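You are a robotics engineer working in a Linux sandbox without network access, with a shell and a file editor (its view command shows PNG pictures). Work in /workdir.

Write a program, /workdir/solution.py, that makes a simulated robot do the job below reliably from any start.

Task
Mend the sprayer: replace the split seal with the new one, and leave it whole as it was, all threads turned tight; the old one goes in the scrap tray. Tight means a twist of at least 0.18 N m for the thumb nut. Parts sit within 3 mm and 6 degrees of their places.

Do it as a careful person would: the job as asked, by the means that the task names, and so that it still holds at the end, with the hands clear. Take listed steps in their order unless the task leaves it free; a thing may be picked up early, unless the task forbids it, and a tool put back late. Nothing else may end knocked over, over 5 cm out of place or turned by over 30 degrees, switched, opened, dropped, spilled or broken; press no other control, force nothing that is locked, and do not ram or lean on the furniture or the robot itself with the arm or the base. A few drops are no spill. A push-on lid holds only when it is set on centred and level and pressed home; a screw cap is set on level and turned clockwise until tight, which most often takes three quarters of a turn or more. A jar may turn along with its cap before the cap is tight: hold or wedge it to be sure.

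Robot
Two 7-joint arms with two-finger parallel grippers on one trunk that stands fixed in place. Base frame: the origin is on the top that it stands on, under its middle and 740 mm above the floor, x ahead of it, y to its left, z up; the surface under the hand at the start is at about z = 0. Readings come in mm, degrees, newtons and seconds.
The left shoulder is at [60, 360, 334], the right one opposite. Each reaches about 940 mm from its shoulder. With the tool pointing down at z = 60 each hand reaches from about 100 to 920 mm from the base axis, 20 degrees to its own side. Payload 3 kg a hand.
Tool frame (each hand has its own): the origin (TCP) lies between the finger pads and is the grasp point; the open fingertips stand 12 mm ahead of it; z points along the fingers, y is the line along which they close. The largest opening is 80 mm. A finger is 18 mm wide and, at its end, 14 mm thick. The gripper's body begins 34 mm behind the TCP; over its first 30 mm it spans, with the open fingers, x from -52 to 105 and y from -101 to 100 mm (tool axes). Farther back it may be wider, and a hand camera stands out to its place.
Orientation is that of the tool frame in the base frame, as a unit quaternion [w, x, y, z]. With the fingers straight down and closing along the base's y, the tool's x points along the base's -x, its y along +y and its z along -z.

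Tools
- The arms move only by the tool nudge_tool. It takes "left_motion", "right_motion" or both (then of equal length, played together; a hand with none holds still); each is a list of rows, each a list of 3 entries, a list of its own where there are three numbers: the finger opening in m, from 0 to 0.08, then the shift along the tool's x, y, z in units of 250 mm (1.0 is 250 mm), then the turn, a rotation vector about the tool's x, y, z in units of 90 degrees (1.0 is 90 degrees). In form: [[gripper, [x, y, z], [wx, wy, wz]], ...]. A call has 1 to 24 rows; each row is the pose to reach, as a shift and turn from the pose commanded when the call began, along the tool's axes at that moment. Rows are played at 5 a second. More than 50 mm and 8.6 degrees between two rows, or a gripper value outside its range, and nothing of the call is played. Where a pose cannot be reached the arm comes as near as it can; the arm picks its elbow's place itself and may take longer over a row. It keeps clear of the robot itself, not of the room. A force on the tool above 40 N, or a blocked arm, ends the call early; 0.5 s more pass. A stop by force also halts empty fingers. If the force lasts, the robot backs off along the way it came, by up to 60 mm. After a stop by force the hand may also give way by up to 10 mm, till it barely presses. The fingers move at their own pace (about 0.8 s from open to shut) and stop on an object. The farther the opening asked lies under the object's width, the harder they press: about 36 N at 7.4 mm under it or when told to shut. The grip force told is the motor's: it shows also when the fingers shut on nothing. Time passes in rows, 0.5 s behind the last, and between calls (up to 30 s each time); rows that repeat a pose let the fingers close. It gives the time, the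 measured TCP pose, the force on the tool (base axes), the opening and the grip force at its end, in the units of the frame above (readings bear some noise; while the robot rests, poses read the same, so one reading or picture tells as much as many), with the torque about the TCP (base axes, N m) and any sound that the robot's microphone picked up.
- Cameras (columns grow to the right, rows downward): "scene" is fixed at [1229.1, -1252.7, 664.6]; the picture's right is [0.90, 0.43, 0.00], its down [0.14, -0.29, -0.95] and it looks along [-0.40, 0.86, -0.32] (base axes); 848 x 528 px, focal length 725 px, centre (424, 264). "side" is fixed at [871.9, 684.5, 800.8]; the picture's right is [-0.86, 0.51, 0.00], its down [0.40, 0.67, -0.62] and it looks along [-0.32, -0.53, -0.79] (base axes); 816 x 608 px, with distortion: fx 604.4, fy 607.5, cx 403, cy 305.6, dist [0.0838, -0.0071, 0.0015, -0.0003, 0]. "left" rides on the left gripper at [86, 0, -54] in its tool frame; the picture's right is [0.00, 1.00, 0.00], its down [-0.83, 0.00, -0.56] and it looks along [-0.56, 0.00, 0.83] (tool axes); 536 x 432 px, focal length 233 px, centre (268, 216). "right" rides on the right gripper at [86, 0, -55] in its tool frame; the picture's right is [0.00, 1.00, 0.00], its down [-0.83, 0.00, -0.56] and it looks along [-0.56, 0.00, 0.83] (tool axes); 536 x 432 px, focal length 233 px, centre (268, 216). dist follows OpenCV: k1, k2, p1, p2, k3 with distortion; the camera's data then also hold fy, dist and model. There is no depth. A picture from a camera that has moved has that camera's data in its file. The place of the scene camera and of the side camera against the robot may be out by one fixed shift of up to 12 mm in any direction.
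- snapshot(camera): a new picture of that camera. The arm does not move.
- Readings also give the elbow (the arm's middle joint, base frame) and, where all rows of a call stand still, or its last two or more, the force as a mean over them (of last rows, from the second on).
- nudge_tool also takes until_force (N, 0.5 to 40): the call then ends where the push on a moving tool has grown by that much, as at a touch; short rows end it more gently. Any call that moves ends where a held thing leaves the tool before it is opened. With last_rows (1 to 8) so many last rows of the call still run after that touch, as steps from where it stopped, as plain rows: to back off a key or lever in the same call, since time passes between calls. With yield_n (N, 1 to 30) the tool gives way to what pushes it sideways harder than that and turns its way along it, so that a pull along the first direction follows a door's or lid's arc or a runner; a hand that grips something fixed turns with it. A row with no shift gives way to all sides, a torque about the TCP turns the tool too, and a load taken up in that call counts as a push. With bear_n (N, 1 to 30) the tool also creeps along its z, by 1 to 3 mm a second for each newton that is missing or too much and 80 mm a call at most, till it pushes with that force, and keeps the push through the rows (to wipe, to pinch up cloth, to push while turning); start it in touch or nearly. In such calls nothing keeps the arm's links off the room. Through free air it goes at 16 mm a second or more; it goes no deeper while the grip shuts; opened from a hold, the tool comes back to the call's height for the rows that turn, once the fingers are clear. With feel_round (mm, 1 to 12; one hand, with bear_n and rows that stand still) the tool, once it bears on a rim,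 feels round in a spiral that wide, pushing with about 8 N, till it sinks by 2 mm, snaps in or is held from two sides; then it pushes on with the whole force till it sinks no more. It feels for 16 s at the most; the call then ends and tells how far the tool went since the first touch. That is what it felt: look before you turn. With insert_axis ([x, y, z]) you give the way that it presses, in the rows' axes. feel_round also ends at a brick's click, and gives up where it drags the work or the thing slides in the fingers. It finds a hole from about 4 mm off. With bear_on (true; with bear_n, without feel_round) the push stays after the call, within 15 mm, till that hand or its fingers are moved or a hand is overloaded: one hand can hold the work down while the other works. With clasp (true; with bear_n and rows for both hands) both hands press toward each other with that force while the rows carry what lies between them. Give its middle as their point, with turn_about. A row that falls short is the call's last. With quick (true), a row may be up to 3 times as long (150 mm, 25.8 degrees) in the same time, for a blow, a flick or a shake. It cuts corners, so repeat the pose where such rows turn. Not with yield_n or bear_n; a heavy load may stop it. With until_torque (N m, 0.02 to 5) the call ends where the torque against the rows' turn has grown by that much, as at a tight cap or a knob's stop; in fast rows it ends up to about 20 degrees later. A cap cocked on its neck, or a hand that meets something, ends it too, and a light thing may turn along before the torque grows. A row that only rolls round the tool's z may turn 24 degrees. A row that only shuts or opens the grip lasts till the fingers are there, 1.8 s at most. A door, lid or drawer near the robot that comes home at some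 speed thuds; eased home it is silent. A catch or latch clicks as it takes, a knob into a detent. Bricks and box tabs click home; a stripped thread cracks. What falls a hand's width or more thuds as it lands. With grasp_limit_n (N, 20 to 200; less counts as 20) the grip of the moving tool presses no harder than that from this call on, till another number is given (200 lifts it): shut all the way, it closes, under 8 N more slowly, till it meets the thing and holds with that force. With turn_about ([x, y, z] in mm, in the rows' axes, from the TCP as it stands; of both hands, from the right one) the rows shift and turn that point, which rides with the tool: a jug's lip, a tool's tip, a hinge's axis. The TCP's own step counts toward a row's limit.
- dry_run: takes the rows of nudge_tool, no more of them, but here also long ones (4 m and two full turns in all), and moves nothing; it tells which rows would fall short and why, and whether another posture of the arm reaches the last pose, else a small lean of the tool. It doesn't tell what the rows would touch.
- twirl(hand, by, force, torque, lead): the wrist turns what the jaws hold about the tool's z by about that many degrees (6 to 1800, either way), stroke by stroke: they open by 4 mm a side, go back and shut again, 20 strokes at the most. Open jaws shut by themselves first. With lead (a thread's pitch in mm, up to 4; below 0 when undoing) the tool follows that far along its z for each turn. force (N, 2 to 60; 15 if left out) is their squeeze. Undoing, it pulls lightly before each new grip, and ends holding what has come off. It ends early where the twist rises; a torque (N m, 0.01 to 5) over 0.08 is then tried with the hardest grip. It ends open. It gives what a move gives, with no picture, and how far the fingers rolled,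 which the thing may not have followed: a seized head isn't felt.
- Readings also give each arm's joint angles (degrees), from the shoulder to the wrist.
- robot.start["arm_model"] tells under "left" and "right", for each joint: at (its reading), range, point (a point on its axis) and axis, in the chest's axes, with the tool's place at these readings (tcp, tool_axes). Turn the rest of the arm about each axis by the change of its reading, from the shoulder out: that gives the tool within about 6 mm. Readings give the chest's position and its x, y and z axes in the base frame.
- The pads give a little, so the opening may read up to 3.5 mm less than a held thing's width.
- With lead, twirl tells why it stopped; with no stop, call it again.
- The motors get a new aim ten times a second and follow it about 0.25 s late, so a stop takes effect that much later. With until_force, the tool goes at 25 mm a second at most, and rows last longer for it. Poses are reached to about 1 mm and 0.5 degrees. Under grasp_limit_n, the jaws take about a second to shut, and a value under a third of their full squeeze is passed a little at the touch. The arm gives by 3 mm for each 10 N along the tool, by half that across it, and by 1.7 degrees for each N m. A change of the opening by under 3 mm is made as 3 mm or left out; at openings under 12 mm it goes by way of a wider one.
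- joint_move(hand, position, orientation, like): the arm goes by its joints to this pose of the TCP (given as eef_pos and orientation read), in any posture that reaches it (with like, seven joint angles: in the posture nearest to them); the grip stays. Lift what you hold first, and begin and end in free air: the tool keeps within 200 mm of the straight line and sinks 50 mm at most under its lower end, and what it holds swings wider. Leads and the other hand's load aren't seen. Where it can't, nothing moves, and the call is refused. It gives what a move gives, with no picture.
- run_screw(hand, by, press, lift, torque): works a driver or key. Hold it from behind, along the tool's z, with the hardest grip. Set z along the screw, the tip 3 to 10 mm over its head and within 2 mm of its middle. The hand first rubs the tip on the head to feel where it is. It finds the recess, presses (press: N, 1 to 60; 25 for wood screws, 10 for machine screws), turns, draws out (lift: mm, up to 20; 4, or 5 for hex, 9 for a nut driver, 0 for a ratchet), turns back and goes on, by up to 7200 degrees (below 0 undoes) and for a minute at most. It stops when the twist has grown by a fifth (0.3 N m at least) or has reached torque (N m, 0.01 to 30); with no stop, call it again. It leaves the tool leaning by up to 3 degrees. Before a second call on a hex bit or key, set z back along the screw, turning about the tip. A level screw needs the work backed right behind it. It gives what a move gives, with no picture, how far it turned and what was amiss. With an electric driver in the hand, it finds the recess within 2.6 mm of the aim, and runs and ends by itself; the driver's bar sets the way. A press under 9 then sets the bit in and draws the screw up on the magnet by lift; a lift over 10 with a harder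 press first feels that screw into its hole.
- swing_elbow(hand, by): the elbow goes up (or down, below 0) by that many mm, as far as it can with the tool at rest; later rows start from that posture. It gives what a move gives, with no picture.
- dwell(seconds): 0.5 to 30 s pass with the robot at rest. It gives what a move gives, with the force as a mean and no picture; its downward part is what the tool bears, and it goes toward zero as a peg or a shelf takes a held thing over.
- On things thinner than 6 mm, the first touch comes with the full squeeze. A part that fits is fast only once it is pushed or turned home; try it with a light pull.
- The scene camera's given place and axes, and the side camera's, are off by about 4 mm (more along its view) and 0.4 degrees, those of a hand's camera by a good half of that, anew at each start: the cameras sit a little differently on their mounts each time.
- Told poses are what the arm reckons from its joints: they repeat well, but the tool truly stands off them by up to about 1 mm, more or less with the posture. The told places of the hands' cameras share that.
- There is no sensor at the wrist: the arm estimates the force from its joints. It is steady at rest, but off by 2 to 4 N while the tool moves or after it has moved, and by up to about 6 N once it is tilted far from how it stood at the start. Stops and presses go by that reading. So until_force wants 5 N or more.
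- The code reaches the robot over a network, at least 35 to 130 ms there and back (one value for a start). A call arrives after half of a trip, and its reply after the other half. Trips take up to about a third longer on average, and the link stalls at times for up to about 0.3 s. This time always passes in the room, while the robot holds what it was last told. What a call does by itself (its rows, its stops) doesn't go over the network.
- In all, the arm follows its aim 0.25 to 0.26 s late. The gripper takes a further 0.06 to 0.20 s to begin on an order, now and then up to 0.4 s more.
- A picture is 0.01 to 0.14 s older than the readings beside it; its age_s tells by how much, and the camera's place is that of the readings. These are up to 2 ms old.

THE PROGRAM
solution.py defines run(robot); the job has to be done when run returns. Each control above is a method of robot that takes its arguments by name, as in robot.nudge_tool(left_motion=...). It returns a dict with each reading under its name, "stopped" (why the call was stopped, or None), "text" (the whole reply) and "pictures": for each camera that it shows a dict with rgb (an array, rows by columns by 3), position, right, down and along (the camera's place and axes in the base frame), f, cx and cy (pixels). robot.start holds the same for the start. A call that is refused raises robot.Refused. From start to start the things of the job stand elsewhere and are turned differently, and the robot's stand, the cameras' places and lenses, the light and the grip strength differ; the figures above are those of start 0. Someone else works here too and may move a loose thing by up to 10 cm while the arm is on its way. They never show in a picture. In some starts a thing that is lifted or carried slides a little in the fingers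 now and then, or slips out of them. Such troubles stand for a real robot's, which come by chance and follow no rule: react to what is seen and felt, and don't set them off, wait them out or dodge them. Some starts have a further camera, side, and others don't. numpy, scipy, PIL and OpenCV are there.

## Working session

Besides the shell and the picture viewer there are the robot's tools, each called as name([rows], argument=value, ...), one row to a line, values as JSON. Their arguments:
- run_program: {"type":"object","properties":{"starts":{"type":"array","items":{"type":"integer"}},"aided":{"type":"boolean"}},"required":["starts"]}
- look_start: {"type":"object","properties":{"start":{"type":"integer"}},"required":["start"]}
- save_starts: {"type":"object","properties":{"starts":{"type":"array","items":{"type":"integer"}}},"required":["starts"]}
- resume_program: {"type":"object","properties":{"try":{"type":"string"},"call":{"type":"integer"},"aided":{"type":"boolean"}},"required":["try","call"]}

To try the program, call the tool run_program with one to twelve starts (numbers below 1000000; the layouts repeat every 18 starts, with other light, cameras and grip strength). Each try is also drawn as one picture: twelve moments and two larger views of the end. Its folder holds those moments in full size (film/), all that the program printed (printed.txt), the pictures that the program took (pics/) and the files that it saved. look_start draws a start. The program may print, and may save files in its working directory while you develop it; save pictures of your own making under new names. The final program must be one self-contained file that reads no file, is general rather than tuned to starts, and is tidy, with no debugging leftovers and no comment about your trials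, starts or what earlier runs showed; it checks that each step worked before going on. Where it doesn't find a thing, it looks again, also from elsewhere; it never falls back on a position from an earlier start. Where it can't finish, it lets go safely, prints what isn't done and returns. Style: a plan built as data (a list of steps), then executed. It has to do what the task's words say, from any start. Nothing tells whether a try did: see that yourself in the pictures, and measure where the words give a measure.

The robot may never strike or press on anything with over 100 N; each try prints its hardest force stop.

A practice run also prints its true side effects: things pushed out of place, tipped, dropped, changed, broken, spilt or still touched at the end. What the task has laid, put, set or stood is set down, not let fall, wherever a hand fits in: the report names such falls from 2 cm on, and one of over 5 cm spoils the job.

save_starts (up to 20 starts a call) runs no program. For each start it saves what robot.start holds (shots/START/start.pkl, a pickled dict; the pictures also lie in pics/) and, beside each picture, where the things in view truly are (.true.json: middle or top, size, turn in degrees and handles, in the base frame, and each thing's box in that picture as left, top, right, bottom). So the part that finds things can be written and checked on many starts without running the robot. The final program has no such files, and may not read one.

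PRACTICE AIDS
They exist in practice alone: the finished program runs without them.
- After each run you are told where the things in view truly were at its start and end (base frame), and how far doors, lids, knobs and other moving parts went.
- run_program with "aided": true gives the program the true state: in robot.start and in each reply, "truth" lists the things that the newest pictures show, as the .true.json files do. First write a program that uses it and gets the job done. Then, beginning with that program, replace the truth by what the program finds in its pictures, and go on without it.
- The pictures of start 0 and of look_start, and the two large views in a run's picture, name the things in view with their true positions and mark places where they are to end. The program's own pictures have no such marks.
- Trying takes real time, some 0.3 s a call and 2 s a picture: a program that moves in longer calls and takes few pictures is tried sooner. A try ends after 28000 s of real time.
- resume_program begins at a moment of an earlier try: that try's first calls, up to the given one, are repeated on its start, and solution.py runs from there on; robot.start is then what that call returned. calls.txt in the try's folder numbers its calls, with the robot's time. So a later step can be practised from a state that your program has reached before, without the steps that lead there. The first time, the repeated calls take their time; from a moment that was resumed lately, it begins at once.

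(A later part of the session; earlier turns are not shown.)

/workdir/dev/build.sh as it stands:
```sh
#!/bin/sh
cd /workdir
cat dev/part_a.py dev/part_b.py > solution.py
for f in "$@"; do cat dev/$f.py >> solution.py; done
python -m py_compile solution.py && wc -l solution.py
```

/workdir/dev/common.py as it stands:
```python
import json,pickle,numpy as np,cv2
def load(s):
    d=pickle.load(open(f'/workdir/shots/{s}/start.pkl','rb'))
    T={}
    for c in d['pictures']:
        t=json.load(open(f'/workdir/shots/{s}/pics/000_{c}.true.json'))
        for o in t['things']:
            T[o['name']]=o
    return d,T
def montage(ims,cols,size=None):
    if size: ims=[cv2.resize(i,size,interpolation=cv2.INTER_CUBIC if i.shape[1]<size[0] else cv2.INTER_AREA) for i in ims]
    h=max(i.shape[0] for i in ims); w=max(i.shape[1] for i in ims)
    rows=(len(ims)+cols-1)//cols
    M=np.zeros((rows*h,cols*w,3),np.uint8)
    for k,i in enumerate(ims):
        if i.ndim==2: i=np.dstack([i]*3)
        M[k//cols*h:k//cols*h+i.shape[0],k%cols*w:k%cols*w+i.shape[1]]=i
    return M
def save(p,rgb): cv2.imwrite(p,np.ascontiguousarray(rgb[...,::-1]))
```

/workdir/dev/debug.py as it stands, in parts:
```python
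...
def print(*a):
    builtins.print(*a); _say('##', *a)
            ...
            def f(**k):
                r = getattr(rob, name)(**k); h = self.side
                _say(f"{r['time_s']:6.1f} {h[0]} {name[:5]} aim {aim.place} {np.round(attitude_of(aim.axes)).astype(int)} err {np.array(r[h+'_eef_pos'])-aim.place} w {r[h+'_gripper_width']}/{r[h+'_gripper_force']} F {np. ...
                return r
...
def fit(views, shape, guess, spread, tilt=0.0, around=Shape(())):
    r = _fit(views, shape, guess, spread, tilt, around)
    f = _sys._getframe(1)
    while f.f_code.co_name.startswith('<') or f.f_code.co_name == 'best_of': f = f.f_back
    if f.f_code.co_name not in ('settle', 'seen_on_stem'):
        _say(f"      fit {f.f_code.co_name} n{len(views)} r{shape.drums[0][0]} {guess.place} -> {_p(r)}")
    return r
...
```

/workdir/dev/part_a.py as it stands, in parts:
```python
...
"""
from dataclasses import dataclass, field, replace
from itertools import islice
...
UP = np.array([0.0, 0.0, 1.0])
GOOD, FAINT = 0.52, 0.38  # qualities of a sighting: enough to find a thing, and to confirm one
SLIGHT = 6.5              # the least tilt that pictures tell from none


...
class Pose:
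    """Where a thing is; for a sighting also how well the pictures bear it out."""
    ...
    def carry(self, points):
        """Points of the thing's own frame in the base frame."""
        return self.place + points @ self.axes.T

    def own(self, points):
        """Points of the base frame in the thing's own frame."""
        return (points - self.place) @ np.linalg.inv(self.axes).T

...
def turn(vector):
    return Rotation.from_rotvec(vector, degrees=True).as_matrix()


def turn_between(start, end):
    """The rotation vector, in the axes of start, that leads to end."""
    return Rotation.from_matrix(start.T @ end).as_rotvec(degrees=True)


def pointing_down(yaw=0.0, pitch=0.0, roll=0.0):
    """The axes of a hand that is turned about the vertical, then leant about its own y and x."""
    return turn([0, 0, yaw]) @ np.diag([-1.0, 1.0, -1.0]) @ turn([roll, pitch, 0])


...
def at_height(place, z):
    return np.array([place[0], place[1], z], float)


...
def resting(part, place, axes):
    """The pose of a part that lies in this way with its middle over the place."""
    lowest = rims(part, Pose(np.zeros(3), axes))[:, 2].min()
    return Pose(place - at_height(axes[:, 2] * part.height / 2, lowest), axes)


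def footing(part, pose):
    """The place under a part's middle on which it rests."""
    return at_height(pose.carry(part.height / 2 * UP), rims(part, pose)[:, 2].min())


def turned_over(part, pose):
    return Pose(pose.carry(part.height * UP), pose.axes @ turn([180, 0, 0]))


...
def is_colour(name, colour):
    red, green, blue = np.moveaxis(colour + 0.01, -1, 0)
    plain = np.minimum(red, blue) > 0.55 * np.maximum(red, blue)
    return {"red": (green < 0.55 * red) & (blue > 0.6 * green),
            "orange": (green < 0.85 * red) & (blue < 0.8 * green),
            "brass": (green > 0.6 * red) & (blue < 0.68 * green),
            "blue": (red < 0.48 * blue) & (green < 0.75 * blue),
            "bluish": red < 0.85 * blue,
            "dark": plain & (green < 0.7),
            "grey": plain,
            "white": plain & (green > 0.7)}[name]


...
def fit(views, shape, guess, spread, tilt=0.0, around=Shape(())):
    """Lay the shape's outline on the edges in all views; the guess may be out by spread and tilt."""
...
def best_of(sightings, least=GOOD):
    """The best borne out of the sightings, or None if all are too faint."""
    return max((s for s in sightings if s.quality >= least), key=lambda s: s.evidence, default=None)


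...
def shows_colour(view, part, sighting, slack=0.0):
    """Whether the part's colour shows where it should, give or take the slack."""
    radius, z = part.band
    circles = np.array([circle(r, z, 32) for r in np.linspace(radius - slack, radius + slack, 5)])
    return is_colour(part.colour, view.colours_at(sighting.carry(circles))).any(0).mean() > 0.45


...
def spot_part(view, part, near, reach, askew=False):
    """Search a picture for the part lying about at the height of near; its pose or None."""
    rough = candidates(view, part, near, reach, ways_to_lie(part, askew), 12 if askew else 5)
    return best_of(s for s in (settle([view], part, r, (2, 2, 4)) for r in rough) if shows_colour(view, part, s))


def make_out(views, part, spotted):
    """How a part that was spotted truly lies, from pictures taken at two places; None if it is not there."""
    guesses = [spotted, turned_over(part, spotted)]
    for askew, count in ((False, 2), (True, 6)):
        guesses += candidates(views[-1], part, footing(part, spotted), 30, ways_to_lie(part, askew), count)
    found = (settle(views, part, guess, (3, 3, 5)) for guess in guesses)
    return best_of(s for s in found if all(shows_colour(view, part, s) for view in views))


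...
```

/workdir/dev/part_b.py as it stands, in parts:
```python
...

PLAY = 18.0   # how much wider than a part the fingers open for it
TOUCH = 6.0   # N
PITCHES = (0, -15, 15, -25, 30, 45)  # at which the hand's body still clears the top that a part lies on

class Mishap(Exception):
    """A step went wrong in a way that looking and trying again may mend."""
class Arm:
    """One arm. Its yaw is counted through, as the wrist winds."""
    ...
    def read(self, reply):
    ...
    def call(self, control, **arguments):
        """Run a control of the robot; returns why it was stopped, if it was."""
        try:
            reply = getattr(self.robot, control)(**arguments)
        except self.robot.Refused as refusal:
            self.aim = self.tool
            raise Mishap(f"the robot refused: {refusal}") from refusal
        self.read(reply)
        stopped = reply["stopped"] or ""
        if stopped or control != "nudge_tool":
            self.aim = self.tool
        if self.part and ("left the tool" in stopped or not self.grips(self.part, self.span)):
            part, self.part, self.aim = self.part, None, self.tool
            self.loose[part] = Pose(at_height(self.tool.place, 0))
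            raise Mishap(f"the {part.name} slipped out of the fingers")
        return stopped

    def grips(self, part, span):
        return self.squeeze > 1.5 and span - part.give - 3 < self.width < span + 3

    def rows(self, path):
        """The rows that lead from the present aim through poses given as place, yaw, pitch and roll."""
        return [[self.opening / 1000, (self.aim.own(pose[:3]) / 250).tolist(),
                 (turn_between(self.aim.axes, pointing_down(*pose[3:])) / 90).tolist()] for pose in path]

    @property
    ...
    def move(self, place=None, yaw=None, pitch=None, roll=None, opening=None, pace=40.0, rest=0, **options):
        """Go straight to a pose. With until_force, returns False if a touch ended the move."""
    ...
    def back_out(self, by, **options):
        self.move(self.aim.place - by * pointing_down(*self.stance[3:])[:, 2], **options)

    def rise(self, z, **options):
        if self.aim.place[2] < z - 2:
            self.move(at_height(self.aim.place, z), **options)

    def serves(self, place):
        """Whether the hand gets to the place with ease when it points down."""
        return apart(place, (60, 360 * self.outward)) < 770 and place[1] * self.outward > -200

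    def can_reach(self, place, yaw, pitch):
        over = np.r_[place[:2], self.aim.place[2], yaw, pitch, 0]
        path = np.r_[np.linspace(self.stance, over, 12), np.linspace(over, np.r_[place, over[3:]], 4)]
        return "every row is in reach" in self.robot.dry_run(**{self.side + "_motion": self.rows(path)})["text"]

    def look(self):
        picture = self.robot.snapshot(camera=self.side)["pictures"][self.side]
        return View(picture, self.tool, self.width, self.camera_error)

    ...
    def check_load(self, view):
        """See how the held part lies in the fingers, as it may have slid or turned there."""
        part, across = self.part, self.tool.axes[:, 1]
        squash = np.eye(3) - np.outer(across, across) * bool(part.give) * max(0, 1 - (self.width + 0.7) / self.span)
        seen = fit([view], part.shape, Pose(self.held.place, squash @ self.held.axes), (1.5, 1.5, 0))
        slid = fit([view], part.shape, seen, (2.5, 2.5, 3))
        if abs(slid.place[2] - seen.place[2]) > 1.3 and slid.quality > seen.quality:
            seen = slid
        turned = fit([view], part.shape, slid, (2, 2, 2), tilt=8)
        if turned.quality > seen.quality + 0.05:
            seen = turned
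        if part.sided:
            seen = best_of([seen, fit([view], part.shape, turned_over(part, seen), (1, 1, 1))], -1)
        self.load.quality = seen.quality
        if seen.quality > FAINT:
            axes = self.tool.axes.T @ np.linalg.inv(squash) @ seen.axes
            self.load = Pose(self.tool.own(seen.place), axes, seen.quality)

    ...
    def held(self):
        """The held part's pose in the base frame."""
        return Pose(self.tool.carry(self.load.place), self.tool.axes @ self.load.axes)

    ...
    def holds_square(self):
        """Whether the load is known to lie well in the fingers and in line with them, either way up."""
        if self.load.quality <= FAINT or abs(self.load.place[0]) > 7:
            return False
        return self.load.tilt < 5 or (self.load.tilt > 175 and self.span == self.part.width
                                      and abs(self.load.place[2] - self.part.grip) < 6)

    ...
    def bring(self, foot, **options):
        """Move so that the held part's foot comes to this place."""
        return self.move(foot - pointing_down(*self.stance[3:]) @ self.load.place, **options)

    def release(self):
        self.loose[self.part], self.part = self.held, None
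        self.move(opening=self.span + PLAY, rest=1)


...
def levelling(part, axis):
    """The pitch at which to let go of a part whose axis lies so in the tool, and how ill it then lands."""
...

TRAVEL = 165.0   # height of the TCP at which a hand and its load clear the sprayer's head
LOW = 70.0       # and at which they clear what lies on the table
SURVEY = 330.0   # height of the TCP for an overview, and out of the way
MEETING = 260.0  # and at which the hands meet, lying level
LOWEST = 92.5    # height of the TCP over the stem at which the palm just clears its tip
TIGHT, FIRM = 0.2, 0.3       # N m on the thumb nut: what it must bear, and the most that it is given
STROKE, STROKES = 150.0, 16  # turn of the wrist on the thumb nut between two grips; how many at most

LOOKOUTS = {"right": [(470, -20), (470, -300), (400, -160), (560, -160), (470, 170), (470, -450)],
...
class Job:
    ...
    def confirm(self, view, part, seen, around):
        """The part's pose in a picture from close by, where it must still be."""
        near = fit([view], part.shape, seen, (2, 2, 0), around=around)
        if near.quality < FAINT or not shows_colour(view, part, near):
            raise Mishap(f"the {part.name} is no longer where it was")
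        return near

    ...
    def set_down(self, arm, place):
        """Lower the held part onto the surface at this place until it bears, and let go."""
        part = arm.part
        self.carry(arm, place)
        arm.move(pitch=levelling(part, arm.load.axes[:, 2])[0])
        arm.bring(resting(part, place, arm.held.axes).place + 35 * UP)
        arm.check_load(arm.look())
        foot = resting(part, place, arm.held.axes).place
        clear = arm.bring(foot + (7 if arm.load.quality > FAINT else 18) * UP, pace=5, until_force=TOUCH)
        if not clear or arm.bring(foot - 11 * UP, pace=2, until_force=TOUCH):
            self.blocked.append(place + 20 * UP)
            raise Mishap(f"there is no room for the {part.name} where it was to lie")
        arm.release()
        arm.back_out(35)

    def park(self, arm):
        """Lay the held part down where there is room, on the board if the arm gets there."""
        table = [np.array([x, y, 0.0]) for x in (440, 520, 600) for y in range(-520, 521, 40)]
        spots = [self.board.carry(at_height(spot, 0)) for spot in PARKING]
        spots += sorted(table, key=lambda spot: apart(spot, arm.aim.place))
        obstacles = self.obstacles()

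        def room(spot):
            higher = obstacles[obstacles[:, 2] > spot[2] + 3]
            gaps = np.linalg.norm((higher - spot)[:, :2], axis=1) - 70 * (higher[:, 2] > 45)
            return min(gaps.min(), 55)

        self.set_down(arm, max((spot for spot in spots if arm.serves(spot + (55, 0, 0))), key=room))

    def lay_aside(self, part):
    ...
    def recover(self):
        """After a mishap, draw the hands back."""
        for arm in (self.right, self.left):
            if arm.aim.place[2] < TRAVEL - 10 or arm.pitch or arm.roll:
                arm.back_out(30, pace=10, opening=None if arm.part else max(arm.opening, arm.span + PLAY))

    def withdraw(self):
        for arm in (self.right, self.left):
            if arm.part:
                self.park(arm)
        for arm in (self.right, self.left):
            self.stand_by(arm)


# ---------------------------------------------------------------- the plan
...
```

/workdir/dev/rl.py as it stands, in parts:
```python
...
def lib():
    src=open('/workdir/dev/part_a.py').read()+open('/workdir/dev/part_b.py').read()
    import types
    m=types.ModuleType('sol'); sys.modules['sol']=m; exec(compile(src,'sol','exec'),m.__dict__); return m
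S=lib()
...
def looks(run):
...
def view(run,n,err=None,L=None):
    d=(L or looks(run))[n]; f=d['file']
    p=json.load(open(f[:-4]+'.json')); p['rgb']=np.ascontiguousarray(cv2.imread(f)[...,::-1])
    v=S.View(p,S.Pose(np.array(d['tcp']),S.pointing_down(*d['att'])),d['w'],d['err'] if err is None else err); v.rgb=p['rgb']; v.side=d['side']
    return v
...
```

View /workdir/runs/018_start30/film.png

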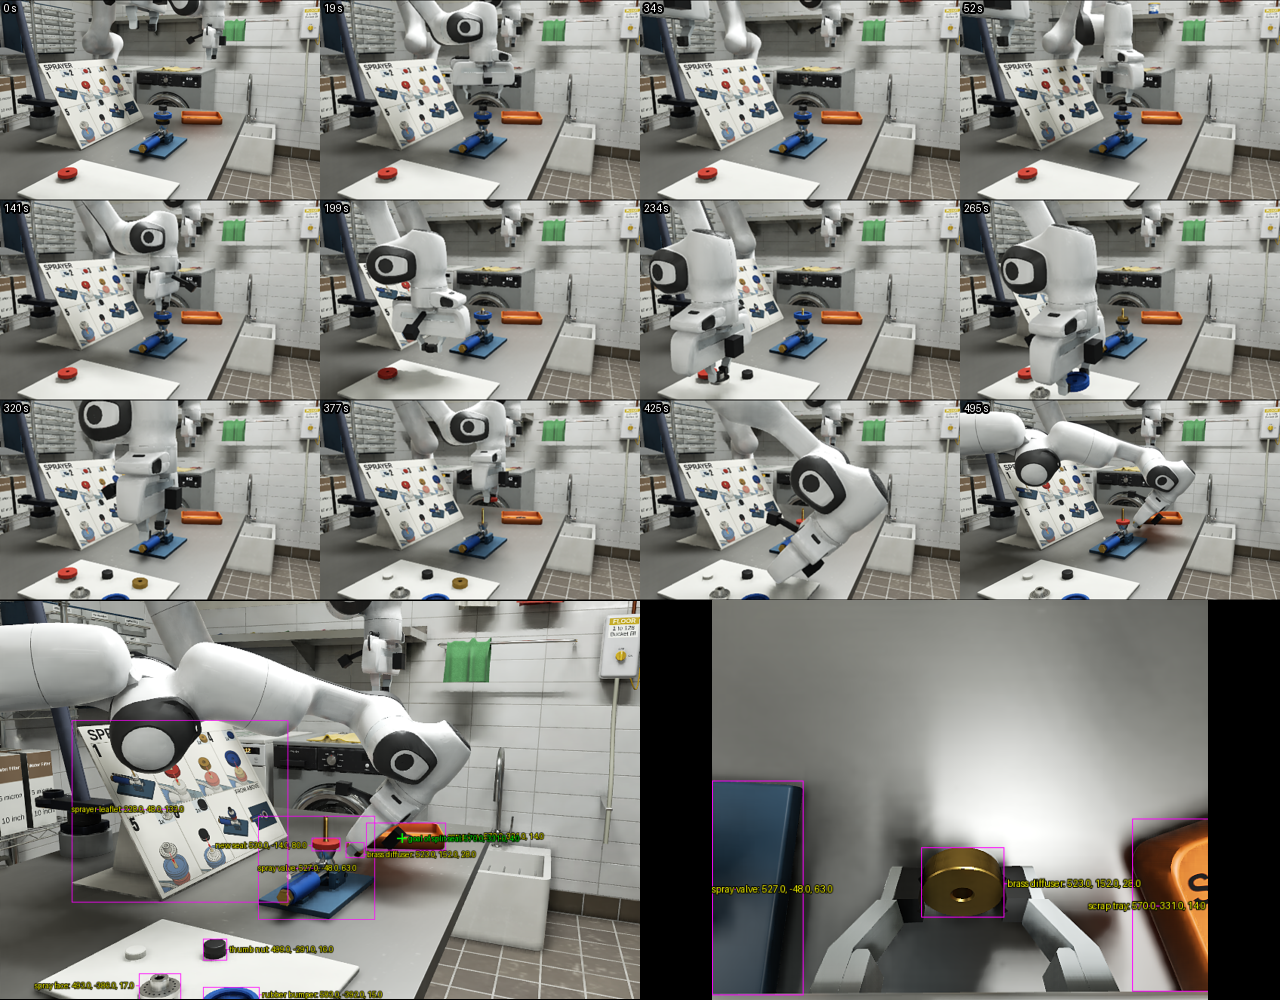

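```bash
cd /workdir/dev && python - <<'E'
def rep(s,a,b):
    assert s.count(a)==1,(s.count(a),a)
    return s.replace(a,b)
s=open('part_a.py').read()
s=rep(s,'''GOOD, FAINT = 0.52, 0.38  # qualities of a sighting: enough to find a thing, and to confirm one
SLIGHT = 6.5              # the least tilt that pictures tell from none
''','''CLEAR, GOOD, FAINT = 0.62, 0.52, 0.38  # a sighting's quality: beyond doubt, enough to find, enough to confirm
SLIGHT = 6.5                           # the least tilt that pictures tell from none
''')
s=rep(s,'''"brass": (green > 0.6 * red) & (blue < 0.68 * green),''','''"brass": (green > 0.6 * red) & (blue < np.where(green > 0.95, 0.88, 0.68) * green),  # paler in glare''')
s=rep(s,'''if all(shows_colour(view, part, s) for view in views))''','''if any(shows_colour(view, part, s) for view in views))''')
open('part_a.py','w').write(s)

s=open('part_b.py').read()
s=rep(s,'''        if self.part and ("left the tool" in stopped or not self.grips(self.part, self.span)):''','''        if self.part and ("left the tool" in stopped or self.squeeze < 1.5 or self.width < 4):''')
s=rep(s,'''        over = np.r_[place[:2], self.aim.place[2], yaw, pitch, 0]''','''        over = np.r_[place[:2], TRAVEL, yaw, pitch, 0]''')
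s=rep(s,'''        if part.sided:
            seen = best_of([seen, fit([view], part.shape, turned_over(part, seen), (1, 1, 1))], -1)
        self.load.quality = seen.quality
''','''        rivals = [fit([view], part.shape, turned_over(part, seen), (1, 1, 1))] if part.sided else []
        if seen.quality < CLEAR:
            for pitch in np.arange(0, 360, 22.5) if part.sided else np.arange(90, 270, 22.5):
                axes = squash @ self.tool.axes @ turn([0, pitch, 0])
                guess = Pose(self.tool.carry(7 * UP) - part.height / 2 * axes[:, 2], axes)
                rivals.append(fit([view], part.shape, guess, (4, 4, 5), tilt=0 if pitch == 180 else 8))
        seen = best_of([seen] + rivals, -1)
        self.load.quality = seen.quality
''')
s=rep(s,'''        if self.load.quality <= FAINT or abs(self.load.place[0]) > 7:''','''        if self.load.quality <= FAINT or abs(self.load.place[0]) > 7 or not self.grips(self.part, self.span):''')
s=rep(s,'''    def release(self):''','''    def hover(self, place, gap, **options):
        """Move so that the load is over the place, and it or the fingertips this far above it."""
        under = footing(self.part, self.held)
        under[2] = min(under[2], self.tool.carry(np.array([[-9, 0, 12], [9, 0, 12]]))[:, 2].min())
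        return self.move(self.tool.place + place + gap * UP - under, **options)

    def release(self):''')
s=rep(s,'''        arm.bring(resting(part, place, arm.held.axes).place + 35 * UP)
        arm.check_load(arm.look())
        foot = resting(part, place, arm.held.axes).place
        clear = arm.bring(foot + (7 if arm.load.quality > FAINT else 18) * UP, pace=5, until_force=TOUCH)
        if not clear or arm.bring(foot - 11 * UP, pace=2, until_force=TOUCH):
''','''        arm.hover(place, 35)
        arm.check_load(arm.look())
        clear = arm.hover(place, 7 if arm.load.quality > GOOD else 18, pace=5, until_force=TOUCH)
        if not clear or arm.hover(place, -11, pace=2, until_force=TOUCH):
''')
s=rep(s,'''        self.set_down(arm, max((spot for spot in spots if arm.serves(spot + (55, 0, 0))), key=room))
''','''        pitch = levelling(arm.part, arm.load.axes[:, 2])[0]
        for spot in sorted(spots, key=room, reverse=True):
            if arm.serves(spot + (55, 0, 0)) and arm.can_reach(spot + 10 * UP, 0, pitch):
                return self.set_down(arm, spot)
        raise Mishap(f"there is no place for the {arm.part.name} within reach")
''')
s=rep(s,'''        for arm in (self.right, self.left):
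            if arm.aim.place[2] < TRAVEL - 10 or arm.pitch or arm.roll:
                arm.back_out(30, pace=10, opening=None if arm.part else max(arm.opening, arm.span + PLAY))
''','''        for arm in (self.right, self.left):
            if not arm.part:
                with suppress(Mishap):
                    arm.move(opening=max(arm.opening, arm.span + PLAY))
        for arm in (self.right, self.left):
            try:
                if arm.aim.place[2] < TRAVEL - 10 or arm.pitch or arm.roll:
                    arm.back_out(30, pace=10)
                    arm.rise(TRAVEL)
            except Mishap:
                arm.move(at_height(arm.aim.place, max(arm.aim.place[2], TRAVEL)), pitch=0, roll=0)
''')
s=rep(s,'''        if near.quality < FAINT or not shows_colour(view, part, near):''','''        if near.quality < (FAINT if shows_colour(view, part, near) else CLEAR):''')
s=rep(s,'''TRAVEL = 165.0   # height of the TCP at which a hand and its load clear the sprayer's head
LOW = 70.0       # and at which they clear what lies on the table
SURVEY = 330.0   # height of the TCP for an overview, and out of the way
MEETING = 260.0  # and at which the hands meet, lying level
LOWEST = 92.5    # height of the TCP over the stem at which the palm just clears its tip
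''','')
s=rep(s,'''PLAY = 18.0   # how much wider than a part the fingers open for it
TOUCH = 6.0   # N
''','''TRAVEL = 165.0   # height of the TCP at which a hand and its load clear the sprayer's head
LOW = 70.0       # and at which they clear what lies on the table
SURVEY = 330.0   # height of the TCP for an overview, and out of the way
MEETING = 260.0  # and at which the hands meet, lying level
LOWEST = 92.5    # height of the TCP over the stem at which the palm just clears its tip
PLAY = 18.0      # how much wider than a part the fingers open for it
TOUCH = 6.0      # N
''')
open('part_b.py','w').write(s)
s=open('part_a.py').read()
s=rep(s,'from dataclasses import','from contextlib import suppress\nfrom dataclasses import')
open('part_a.py','w').write(s)
s=open('debug.py').read()
s=rep(s,"if f.f_code.co_name not in ('settle', 'seen_on_stem'):","if f.f_code.co_name not in ('settle', 'seen_on_stem', 'check_load'):")
open('debug.py','w').write(s)
E
cat > t12.py <<'E'
from rl import *
import types
def P(s): return None if s is None else f"{s.place} tilt {s.tilt:.0f} q {s.quality:.2f} e {s.evidence:.0f}"
run='018_start30'; L=looks(run)
for n in (58,59,60,61):
    v=view(run,n,None,L)
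    a=S.Arm.__new__(S.Arm); a.tool=v.tool; a.width=34; a.span=36; a.part=S.DIFFUSER; a.squeeze=30
    a.load=S.Pose(np.array([-4.7,-.4,9.9]),S.turn([0,137,0]),0.5)
    a.check_load(v); print(P(a.load),a.holds_square)
for run,ns,true in (('018_start30',(53,54),(589,-291.5,8)),('018_start31',(58,59),(587.5,-212,8))):
    L=looks(run); vs=[view(run,n,None,L) for n in ns]
    s=S.spot_part(vs[0],S.DIFFUSER,np.array(true,float),150); print(P(s),P(S.make_out(vs,S.DIFFUSER,s)), P(S.spot_part(vs[1],S.DIFFUSER,np.array(true,float),150)))
E
python t12.py; ./build.sh debug
```

```text
[-1.97 -0.8  13.95] tilt 180 q 0.89 e 0 True
[-1.25  0.23 14.17] tilt 180 q 0.80 e 0 True
[-1.17  0.49 14.2 ] tilt 180 q 0.79 e 0 True
[-1.12  0.65 14.03] tilt 180 q 0.80 e 0 True
[ 590.35 -295.19    8.69] tilt 10 q 0.95 e 49 [ 589.68 -295.1     7.33] tilt 0 q 0.93 e 118 [ 589.97 -293.5     2.77] tilt 0 q 0.93 e 59
[ 588.71 -212.73    8.99] tilt 11 q 0.94 e 46 [ 587.72 -212.53    7.73] tilt 0 q 0.91 e 115 [ 589.09 -210.57    1.79] tilt 0 q 0.92 e 57
1273 solution.py
```

run_program(starts=[32,33,34,35])

```text
start 32: the program ran to its end; ended at 241 s after 1041 calls; force stops 0; side effects: spray nut is still touched; picture: runs/019_start32/film.png
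truly, at the start (base frame, mm): spray valve middle [541.0, 50.0, 63.0], turned 81.0 degrees; new seal middle [401.0, -221.0, 21.0], turned 81.0 degrees; brass diffuser middle [547.0, 83.0, 89.0], turned 81.0 degrees; rubber bumper middle [547.0, 83.0, 101.0], turned 81.0 degrees; spray face middle [547.0, 83.0, 110.0], turned 81.0 degrees; thumb nut middle [547.0, 83.0, 126.0], turned 81.0 degrees; split seal middle [547.0, 83.0, 80.0], turned 81.0 degrees; spray scrap top [560.0, 325.0, 4.0], turned 65.0 degrees; scrap tray middle [560.0, 325.0, 14.0], turned 65.0 degrees; white parts board middle [500.0, -237.0, 8.0], turned 81.0 degrees
truly, at the end (base frame, mm): spray valve middle [541.0, 50.0, 63.0], turned 81.0 degrees; new seal middle [401.0, -221.0, 21.0], turned 81.0 degrees; brass diffuser middle [546.0, 83.0, 90.0], turned 81.0 degrees; rubber bumper middle [546.0, 83.0, 102.0], turned 81.0 degrees; spray face middle [546.0, 83.0, 111.0], turned 81.0 degrees; thumb nut middle [546.0, 83.0, 173.0], turned 157.0 degrees; split seal middle [546.0, 83.0, 80.0], turned 81.0 degrees; spray scrap top [560.0, 325.0, 4.0], turned 65.0 degrees; scrap tray middle [560.0, 325.0, 14.0], turned 65.0 degrees; white parts board middle [500.0, -237.0, 8.0], turned 81.0 degrees; sprayer leaflet middle [174.0, 14.0, 133.0], turned 94.0 degrees
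unscrew the thumb nut: there is no place for the thumb nut within reach
unscrew the thumb nut: there is no place for the thumb nut within reach
unscrew the thumb nut: there is no place for the thumb nut within reach
unscrew the thumb nut: there is no place for the thumb nut within reach
unscrew the thumb nut: there is no place for the thumb nut within reach
unscrew the thumb nut: there is no place for the thumb nut within reach
unscrew the thumb nut: there is no place for the thumb nut within reach
unscrew the thumb nut: there is no place for the thumb nut within reach
take the hands away: there is no place for the thumb nut within reach
take the hands away: there is no place for the thumb nut within reach
take the hands away: there is no place for the thumb nut within reach
take the hands away: there is no place for the thumb nut within reach
take the hands away: there is no place for the thumb nut within reach
take the hands away: there is no place for the thumb nut within reach
take the hands away: there is no place for the thumb nut within reach
take the hands away: there is no place for the thumb nut within reach
Not done: unscrew the thumb nut; take off the spray face; take off the bumper; take off the diffuser; put the split seal in the scrap tray; put on the new seal; put on the diffuser; put on the bumper; put on the spray face; screw the thumb nut tight.

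start 33: the program ran to its end; ended at 276 s after 1041 calls; force stops 0; side effects: spray nut is still touched; picture: runs/019_start33/film.png
truly, at the start (base frame, mm): spray valve middle [542.0, -42.0, 63.0], turned 89.0 degrees; new seal middle [440.0, -330.0, 21.0], turned 89.0 degrees; brass diffuser middle [543.0, -9.0, 89.0], turned 89.0 degrees; rubber bumper middle [543.0, -9.0, 101.0], turned 89.0 degrees; spray face middle [543.0, -9.0, 110.0], turned 89.0 degrees; thumb nut middle [543.0, -9.0, 126.0], turned 89.0 degrees; split seal middle [543.0, -9.0, 80.0], turned 89.0 degrees; spray scrap top [595.0, 246.0, 4.0], turned 125.0 degrees; white parts board middle [540.0, -333.0, 8.0], turned 89.0 degrees; scrap tray middle [595.0, 246.0, 14.0], turned 125.0 degrees
truly, at the end (base frame, mm): spray valve middle [542.0, -42.0, 63.0], turned 89.0 degrees; new seal middle [440.0, -330.0, 21.0], turned 89.0 degrees; brass diffuser middle [543.0, -9.0, 90.0], turned 89.0 degrees; rubber bumper middle [543.0, -9.0, 102.0], turned 89.0 degrees; spray face middle [543.0, -9.0, 111.0], turned 89.0 degrees; thumb nut middle [542.0, -8.0, 173.0], turned 169.0 degrees; split seal middle [543.0, -9.0, 80.0], turned 89.0 degrees; spray scrap top [595.0, 246.0, 4.0], turned 125.0 degrees; scrap tray middle [595.0, 246.0, 14.0], turned 125.0 degrees; sprayer leaflet middle [230.0, 55.0, 133.0], turned 88.0 degrees; white parts board middle [540.0, -333.0, 8.0], turned 89.0 degrees
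unscrew the thumb nut: there is no place for the thumb nut within reach
unscrew the thumb nut: there is no place for the thumb nut within reach
unscrew the thumb nut: there is no place for the thumb nut within reach
unscrew the thumb nut: there is no place for the thumb nut within reach
unscrew the thumb nut: there is no place for the thumb nut within reach
unscrew the thumb nut: there is no place for the thumb nut within reach
unscrew the thumb nut: there is no place for the thumb nut within reach
unscrew the thumb nut: there is no place for the thumb nut within reach
take the hands away: there is no place for the thumb nut within reach
take the hands away: there is no place for the thumb nut within reach
take the hands away: there is no place for the thumb nut within reach
take the hands away: there is no place for the thumb nut within reach
take the hands away: there is no place for the thumb nut within reach
take the hands away: there is no place for the thumb nut within reach
take the hands away: there is no place for the thumb nut within reach
take the hands away: there is no place for the thumb nut within reach
Not done: unscrew the thumb nut; take off the spray face; take off the bumper; take off the diffuser; put the split seal in the scrap tray; put on the new seal; put on the diffuser; put on the bumper; put on the spray face; screw the thumb nut tight.

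start 34: the program ran to its end; ended at 315 s after 1041 calls; force stops 0; side effects: spray nut is still touched; picture: runs/019_start34/film.png
truly, at the start (base frame, mm): spray valve middle [506.0, -28.0, 63.0], turned 90.0 degrees; new seal middle [411.0, -318.0, 21.0], turned 90.0 degrees; brass diffuser middle [506.0, 6.0, 89.0], turned 90.0 degrees; rubber bumper middle [506.0, 6.0, 101.0], turned 90.0 degrees; spray face middle [506.0, 6.0, 110.0], turned 90.0 degrees; thumb nut middle [506.0, 6.0, 126.0], turned 90.0 degrees; split seal middle [506.0, 6.0, 80.0], turned 90.0 degrees; spray scrap top [560.0, 266.0, 4.0], turned 93.0 degrees; white parts board middle [511.0, -318.0, 8.0], turned 90.0 degrees; scrap tray middle [560.0, 266.0, 14.0], turned 93.0 degrees; sprayer leaflet middle [205.0, 59.0, 133.0], turned 83.0 degrees
truly, at the end (base frame, mm): spray valve middle [506.0, -27.0, 63.0], turned 90.0 degrees; new seal middle [411.0, -318.0, 21.0], turned 90.0 degrees; brass diffuser middle [506.0, 6.0, 90.0], turned 90.0 degrees; rubber bumper middle [506.0, 6.0, 102.0], turned 90.0 degrees; spray face middle [506.0, 6.0, 111.0], turned 90.0 degrees; thumb nut middle [505.0, 6.0, 172.0], turned 180.0 degrees; split seal middle [506.0, 6.0, 80.0], turned 90.0 degrees; spray scrap top [560.0, 266.0, 4.0], turned 93.0 degrees; sprayer leaflet middle [205.0, 59.0, 133.0], turned 83.0 degrees; scrap tray middle [560.0, 266.0, 14.0], turned 93.0 degrees; white parts board middle [511.0, -318.0, 8.0], turned 90.0 degrees
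unscrew the thumb nut: there is no place for the thumb nut within reach
unscrew the thumb nut: there is no place for the thumb nut within reach
unscrew the thumb nut: there is no place for the thumb nut within reach
unscrew the thumb nut: there is no place for the thumb nut within reach
unscrew the thumb nut: there is no place for the thumb nut within reach
unscrew the thumb nut: there is no place for the thumb nut within reach
unscrew the thumb nut: there is no place for the thumb nut within reach
unscrew the thumb nut: there is no place for the thumb nut within reach
take the hands away: there is no place for the thumb nut within reach
take the hands away: there is no place for the thumb nut within reach
take the hands away: there is no place for the thumb nut within reach
take the hands away: there is no place for the thumb nut within reach
take the hands away: there is no place for the thumb nut within reach
take the hands away: there is no place for the thumb nut within reach
take the hands away: there is no place for the thumb nut within reach
take the hands away: there is no place for the thumb nut within reach
Not done: unscrew the thumb nut; take off the spray face; take off the bumper; take off the diffuser; put the split seal in the scrap tray; put on the new seal; put on the diffuser; put on the bumper; put on the spray face; screw the thumb nut tight.

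start 35: the program ran to its end; ended at 263 s after 1041 calls; force stops 0; side effects: spray nut is still touched; picture: runs/019_start35/film.png
truly, at the start (base frame, mm): spray valve middle [495.0, -20.0, 63.0], turned 93.0 degrees; new seal middle [417.0, -316.0, 21.0], turned 93.0 degrees; brass diffuser middle [494.0, 13.0, 89.0], turned 93.0 degrees; rubber bumper middle [494.0, 13.0, 101.0], turned 93.0 degrees; spray face middle [494.0, 13.0, 110.0], turned 93.0 degrees; thumb nut middle [494.0, 13.0, 126.0], turned 93.0 degrees; split seal middle [494.0, 13.0, 80.0], turned 93.0 degrees; spray scrap top [614.0, 217.0, 4.0], turned 104.0 degrees; white parts board middle [517.0, -310.0, 8.0], turned 93.0 degrees; scrap tray middle [614.0, 217.0, 14.0], turned 104.0 degrees
truly, at the end (base frame, mm): spray valve middle [495.0, -20.0, 63.0], turned 93.0 degrees; new seal middle [417.0, -316.0, 21.0], turned 93.0 degrees; brass diffuser middle [493.0, 13.0, 90.0], turned 93.0 degrees; rubber bumper middle [493.0, 13.0, 102.0], turned 93.0 degrees; spray face middle [493.0, 13.0, 111.0], turned 93.0 degrees; thumb nut middle [493.0, 13.0, 172.0], turned -174.0 degrees; split seal middle [493.0, 13.0, 80.0], turned 93.0 degrees; spray scrap top [614.0, 217.0, 4.0], turned 104.0 degrees; sprayer leaflet middle [220.0, 27.0, 133.0], turned 96.0 degrees; scrap tray middle [614.0, 217.0, 14.0], turned 104.0 degrees; white parts board middle [517.0, -310.0, 8.0], turned 93.0 degrees
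unscrew the thumb nut: there is no place for the thumb nut within reach
unscrew the thumb nut: there is no place for the thumb nut within reach
unscrew the thumb nut: there is no place for the thumb nut within reach
unscrew the thumb nut: there is no place for the thumb nut within reach
unscrew the thumb nut: there is no place for the thumb nut within reach
unscrew the thumb nut: there is no place for the thumb nut within reach
unscrew the thumb nut: there is no place for the thumb nut within reach
unscrew the thumb nut: there is no place for the thumb nut within reach
take the hands away: there is no place for the thumb nut within reach
take the hands away: there is no place for the thumb nut within reach
take the hands away: there is no place for the thumb nut within reach
take the hands away: there is no place for the thumb nut within reach
take the hands away: there is no place for the thumb nut within reach
take the hands away: there is no place for the thumb nut within reach
take the hands away: there is no place for the thumb nut within reach
take the hands away: there is no place for the thumb nut within reach
Not done: unscrew the thumb nut; take off the spray face; take off the bumper; take off the diffuser; put the split seal in the scrap tray; put on the new seal; put on the diffuser; put on the bumper; put on the spray face; screw the thumb nut tight.
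```

```bash
cd /workdir/runs/019_start32 && grep -m3 can_reach log.txt | cut -c1-200; grep -n -m3 dry calls.txt | cut -c1-400; grep -B6 -m1 can_reach log.txt | cut -c1-200; ls
```

```text
      can_reach (array([ 494.4, -187.4,   18. ]), 0, 0) False (0.0s)
      can_reach (array([ 477.7, -281.9,   18. ]), 0, 0) False (0.0s)
      can_reach (array([ 566.3, -297.6,   18. ]), 0, 0) False (0.0s)
51:51 180.3 s dry_run
52:52 180.3 s dry_run
53:53 180.4 s dry_run
      fit confirm n1 r13.1 [546.6  82.  119.3] -> [547.2  81.8 119.3] tilt 0 q 0.70 e 25
 130.4 r twirl aim [546.5  82.1 133.3] [0 0 0] err [-0.6  0.9  3. ] w 40.6/0.1 F [-0.2  1.3 -1.9] q [   8   39 -118] -900.0 
 131.6 r nudge aim [546.6  82.  136.3] [180   0   0] err [-0.1  0.2 -0.1] w 43.7/0.0 F [-0.5  0.3 -3.6] q [   7   39 -118]  
 178.3 r twirl aim [546.6  82.1 136.3] [180   0   0] err [-1.7 -0.1  7. ] w 25.8/19.9 F [ 1.6 -0.3 -1.7] q [   0   50 -192] -620.0 it has come off its thread and is still held
 179.4 r nudge aim [544.9  82.  143.3] [260   0   0] err [ 0.   0.  -0.1] w 25.4/40.8 F [ 1.7 -0.5 -1.6] q [   0   50 -192]  
 180.2 r nudge aim [545.   82.  149.2] [260   0   0] err [ 0.2 -0.  -0. ] w 25.4/40.7 F [ 1.4 -1.2 -2.6] q [  -1   50 -193]  
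      can_reach (array([ 494.4, -187.4,   18. ]), 0, 0) False (0.0s)
calls.txt
film
film.png
log.txt
pics
printed.txt
solution.py
```

```bash
cd /workdir/dev && python - <<'E'
def rep(s,a,b):
    assert s.count(a)==1,(s.count(a),a)
    return s.replace(a,b)
s=open('part_b.py').read()
s=rep(s,'''        return [[self.opening / 1000, (self.aim.own(pose[:3]) / 250).tolist(),
                 (turn_between(self.aim.axes, pointing_down(*pose[3:])) / 90).tolist()] for pose in path]
''','''        rows, last = [], np.zeros(3)
        for pose in path:
            twist = turn_between(self.aim.axes, pointing_down(*pose[3:]))
            if np.linalg.norm(twist - last) > 180:  # past half a turn: count on the same way round
                twist *= 1 - 360 / np.linalg.norm(twist)
            rows.append([self.opening / 1000, (self.aim.own(pose[:3]) / 250).tolist(), (twist / 90).tolist()])
            last = twist
        return rows
''')
open('part_b.py','w').write(s)
E
cat > x1.py <<'E'

def run(robot):
    a=Arm(robot,'right',{}); print(a.stance); a.opening=0
    for place,yaw,pitch in (((494,-187,18),0,0),((494,-187,18),0,45),((520,160,18),0,45),((494,-187,18),180,0),((494,-187,18),-90,0)):
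        over = np.r_[place[:2], TRAVEL, yaw, pitch, 0]
        path = np.r_[np.linspace(a.stance, over, 12), np.linspace(over, np.r_[place, over[3:]], 4)]
        print(place,yaw,pitch,robot.dry_run(right_motion=a.rows(path))['text'][:500])
E
./build.sh debug x1
```

```text
1286 solution.py
```

resume_program(try="019_start32", call=50)

```text
start 32: the program ran to its end; ended at 180 s after 5 calls; force stops 0; side effects: spray nut is still touched; picture: runs/020_start32/film.png
truly, at the start (base frame, mm): spray valve middle [541.0, 50.0, 63.0], turned 81.0 degrees; new seal middle [401.0, -221.0, 21.0], turned 81.0 degrees; brass diffuser middle [547.0, 83.0, 89.0], turned 81.0 degrees; rubber bumper middle [547.0, 83.0, 101.0], turned 81.0 degrees; spray face middle [547.0, 83.0, 110.0], turned 81.0 degrees; thumb nut middle [547.0, 83.0, 126.0], turned 81.0 degrees; split seal middle [547.0, 83.0, 80.0], turned 81.0 degrees; spray scrap top [560.0, 325.0, 4.0], turned 65.0 degrees; scrap tray middle [560.0, 325.0, 14.0], turned 65.0 degrees; white parts board middle [500.0, -237.0, 8.0], turned 81.0 degrees
truly, at the end (base frame, mm): spray valve middle [541.0, 50.0, 63.0], turned 81.0 degrees; new seal middle [401.0, -221.0, 21.0], turned 81.0 degrees; brass diffuser middle [546.0, 83.0, 90.0], turned 81.0 degrees; rubber bumper middle [546.0, 83.0, 102.0], turned 81.0 degrees; spray face middle [546.0, 83.0, 111.0], turned 81.0 degrees; thumb nut middle [546.0, 83.0, 143.0], turned 157.0 degrees; split seal middle [546.0, 83.0, 80.0], turned 81.0 degrees; spray scrap top [560.0, 325.0, 4.0], turned 65.0 degrees; scrap tray middle [560.0, 325.0, 14.0], turned 65.0 degrees; white parts board middle [500.0, -237.0, 8.0], turned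 81.0 degrees; sprayer leaflet middle [174.0, 14.0, 133.0], turned 94.0 degrees
[545.2  81.9 149.2 260.    0.   -0. ]
(494, -187, 18) 0 0 every row is in reach
(494, -187, 18) 0 45 every row is in reach
(520, 160, 18) 0 45 right hand would fall short: row 10, 11, 12, 13, 14, 15, 16 (row 10: the arm is stretched; short by 7.0 mm and 21.0 degrees; no clear posture reaches the last pose from here; it does with the tool turned by [21.0, 0.0, -21.0] degrees about the base axes)
(494, -187, 18) 180 0 every row is in reach
(494, -187, 18) -90 0 every row is in reach
```

```bash
cd /workdir/dev && ./build.sh debug
```

```text
1279 solution.py
```

run_program(starts=[30,31])

```text
start 30: the program ran to its end; ended at 714 s after 357 calls; force stops 0; side effects: none; picture: runs/021_start30/film.png
truly, at the start (base frame, mm): spray valve middle [527.0, -48.0, 63.0], turned 86.0 degrees; new seal middle [413.0, -331.0, 21.0], turned 86.0 degrees; brass diffuser middle [530.0, -14.0, 89.0], turned 86.0 degrees; rubber bumper middle [530.0, -14.0, 101.0], turned 86.0 degrees; spray face middle [530.0, -14.0, 110.0], turned 86.0 degrees; thumb nut middle [530.0, -14.0, 126.0], turned 86.0 degrees; split seal middle [530.0, -14.0, 80.0], turned 86.0 degrees; spray scrap top [570.0, 331.0, 4.0], turned 108.0 degrees; scrap tray middle [570.0, 331.0, 14.0], turned 108.0 degrees; white parts board middle [513.0, -338.0, 8.0], turned 86.0 degrees
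truly, at the end (base frame, mm): spray valve middle [528.0, -47.0, 63.0], turned 86.0 degrees; new seal middle [530.0, -14.0, 79.0], turned 71.0 degrees; brass diffuser middle [530.0, -14.0, 89.0], turned 84.0 degrees; rubber bumper middle [530.0, -14.0, 101.0], turned 83.0 degrees; spray face middle [530.0, -14.0, 110.0], turned 82.0 degrees; thumb nut middle [530.0, -14.0, 126.0], turned 32.0 degrees; split seal middle [567.0, 329.0, 9.0], turned 86.0 degrees; spray scrap top [570.0, 331.0, 4.0], turned 108.0 degrees; white parts board middle [513.0, -338.0, 8.0], turned 86.0 degrees; scrap tray middle [570.0, 331.0, 14.0], turned 108.0 degrees
Done: the sprayer has its new seal, the thumb nut is tight, the old seal is in the tray.

start 31: the program ran to its end; ended at 740 s after 380 calls; force stops 0; side effects: none; picture: runs/021_start31/film.png
truly, at the start (base frame, mm): spray valve middle [556.0, 43.0, 63.0], turned 79.0 degrees; new seal middle [405.0, -223.0, 21.0], turned 79.0 degrees; brass diffuser middle [562.0, 75.0, 89.0], turned 79.0 degrees; rubber bumper middle [562.0, 75.0, 101.0], turned 79.0 degrees; spray face middle [562.0, 75.0, 110.0], turned 79.0 degrees; thumb nut middle [562.0, 75.0, 126.0], turned 79.0 degrees; split seal middle [562.0, 75.0, 80.0], turned 79.0 degrees; spray scrap top [581.0, 335.0, 4.0], turned 97.0 degrees; white parts board middle [503.0, -243.0, 8.0], turned 79.0 degrees; scrap tray middle [581.0, 335.0, 14.0], turned 97.0 degrees; sprayer leaflet middle [161.0, 16.0, 133.0], turned 90.0 degrees
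truly, at the end (base frame, mm): spray valve middle [556.0, 43.0, 63.0], turned 79.0 degrees; new seal middle [562.0, 75.0, 79.0], turned 123.0 degrees; brass diffuser middle [562.0, 75.0, 89.0], turned 71.0 degrees; rubber bumper middle [563.0, 75.0, 101.0], turned 74.0 degrees; spray face middle [562.0, 75.0, 110.0], turned 77.0 degrees; thumb nut middle [562.0, 76.0, 126.0], turned -145.0 degrees; split seal middle [580.0, 334.0, 9.0], turned 77.0 degrees; spray scrap top [581.0, 335.0, 4.0], turned 97.0 degrees; scrap tray middle [581.0, 335.0, 14.0], turned 97.0 degrees; white parts board middle [503.0, -243.0, 8.0], turned 79.0 degrees
unscrew the thumb nut: the thumb nut slipped out of the fingers
put on the bumper: the fingers missed the bumper
Done: the sprayer has its new seal, the thumb nut is tight, the old seal is in the tray.
```

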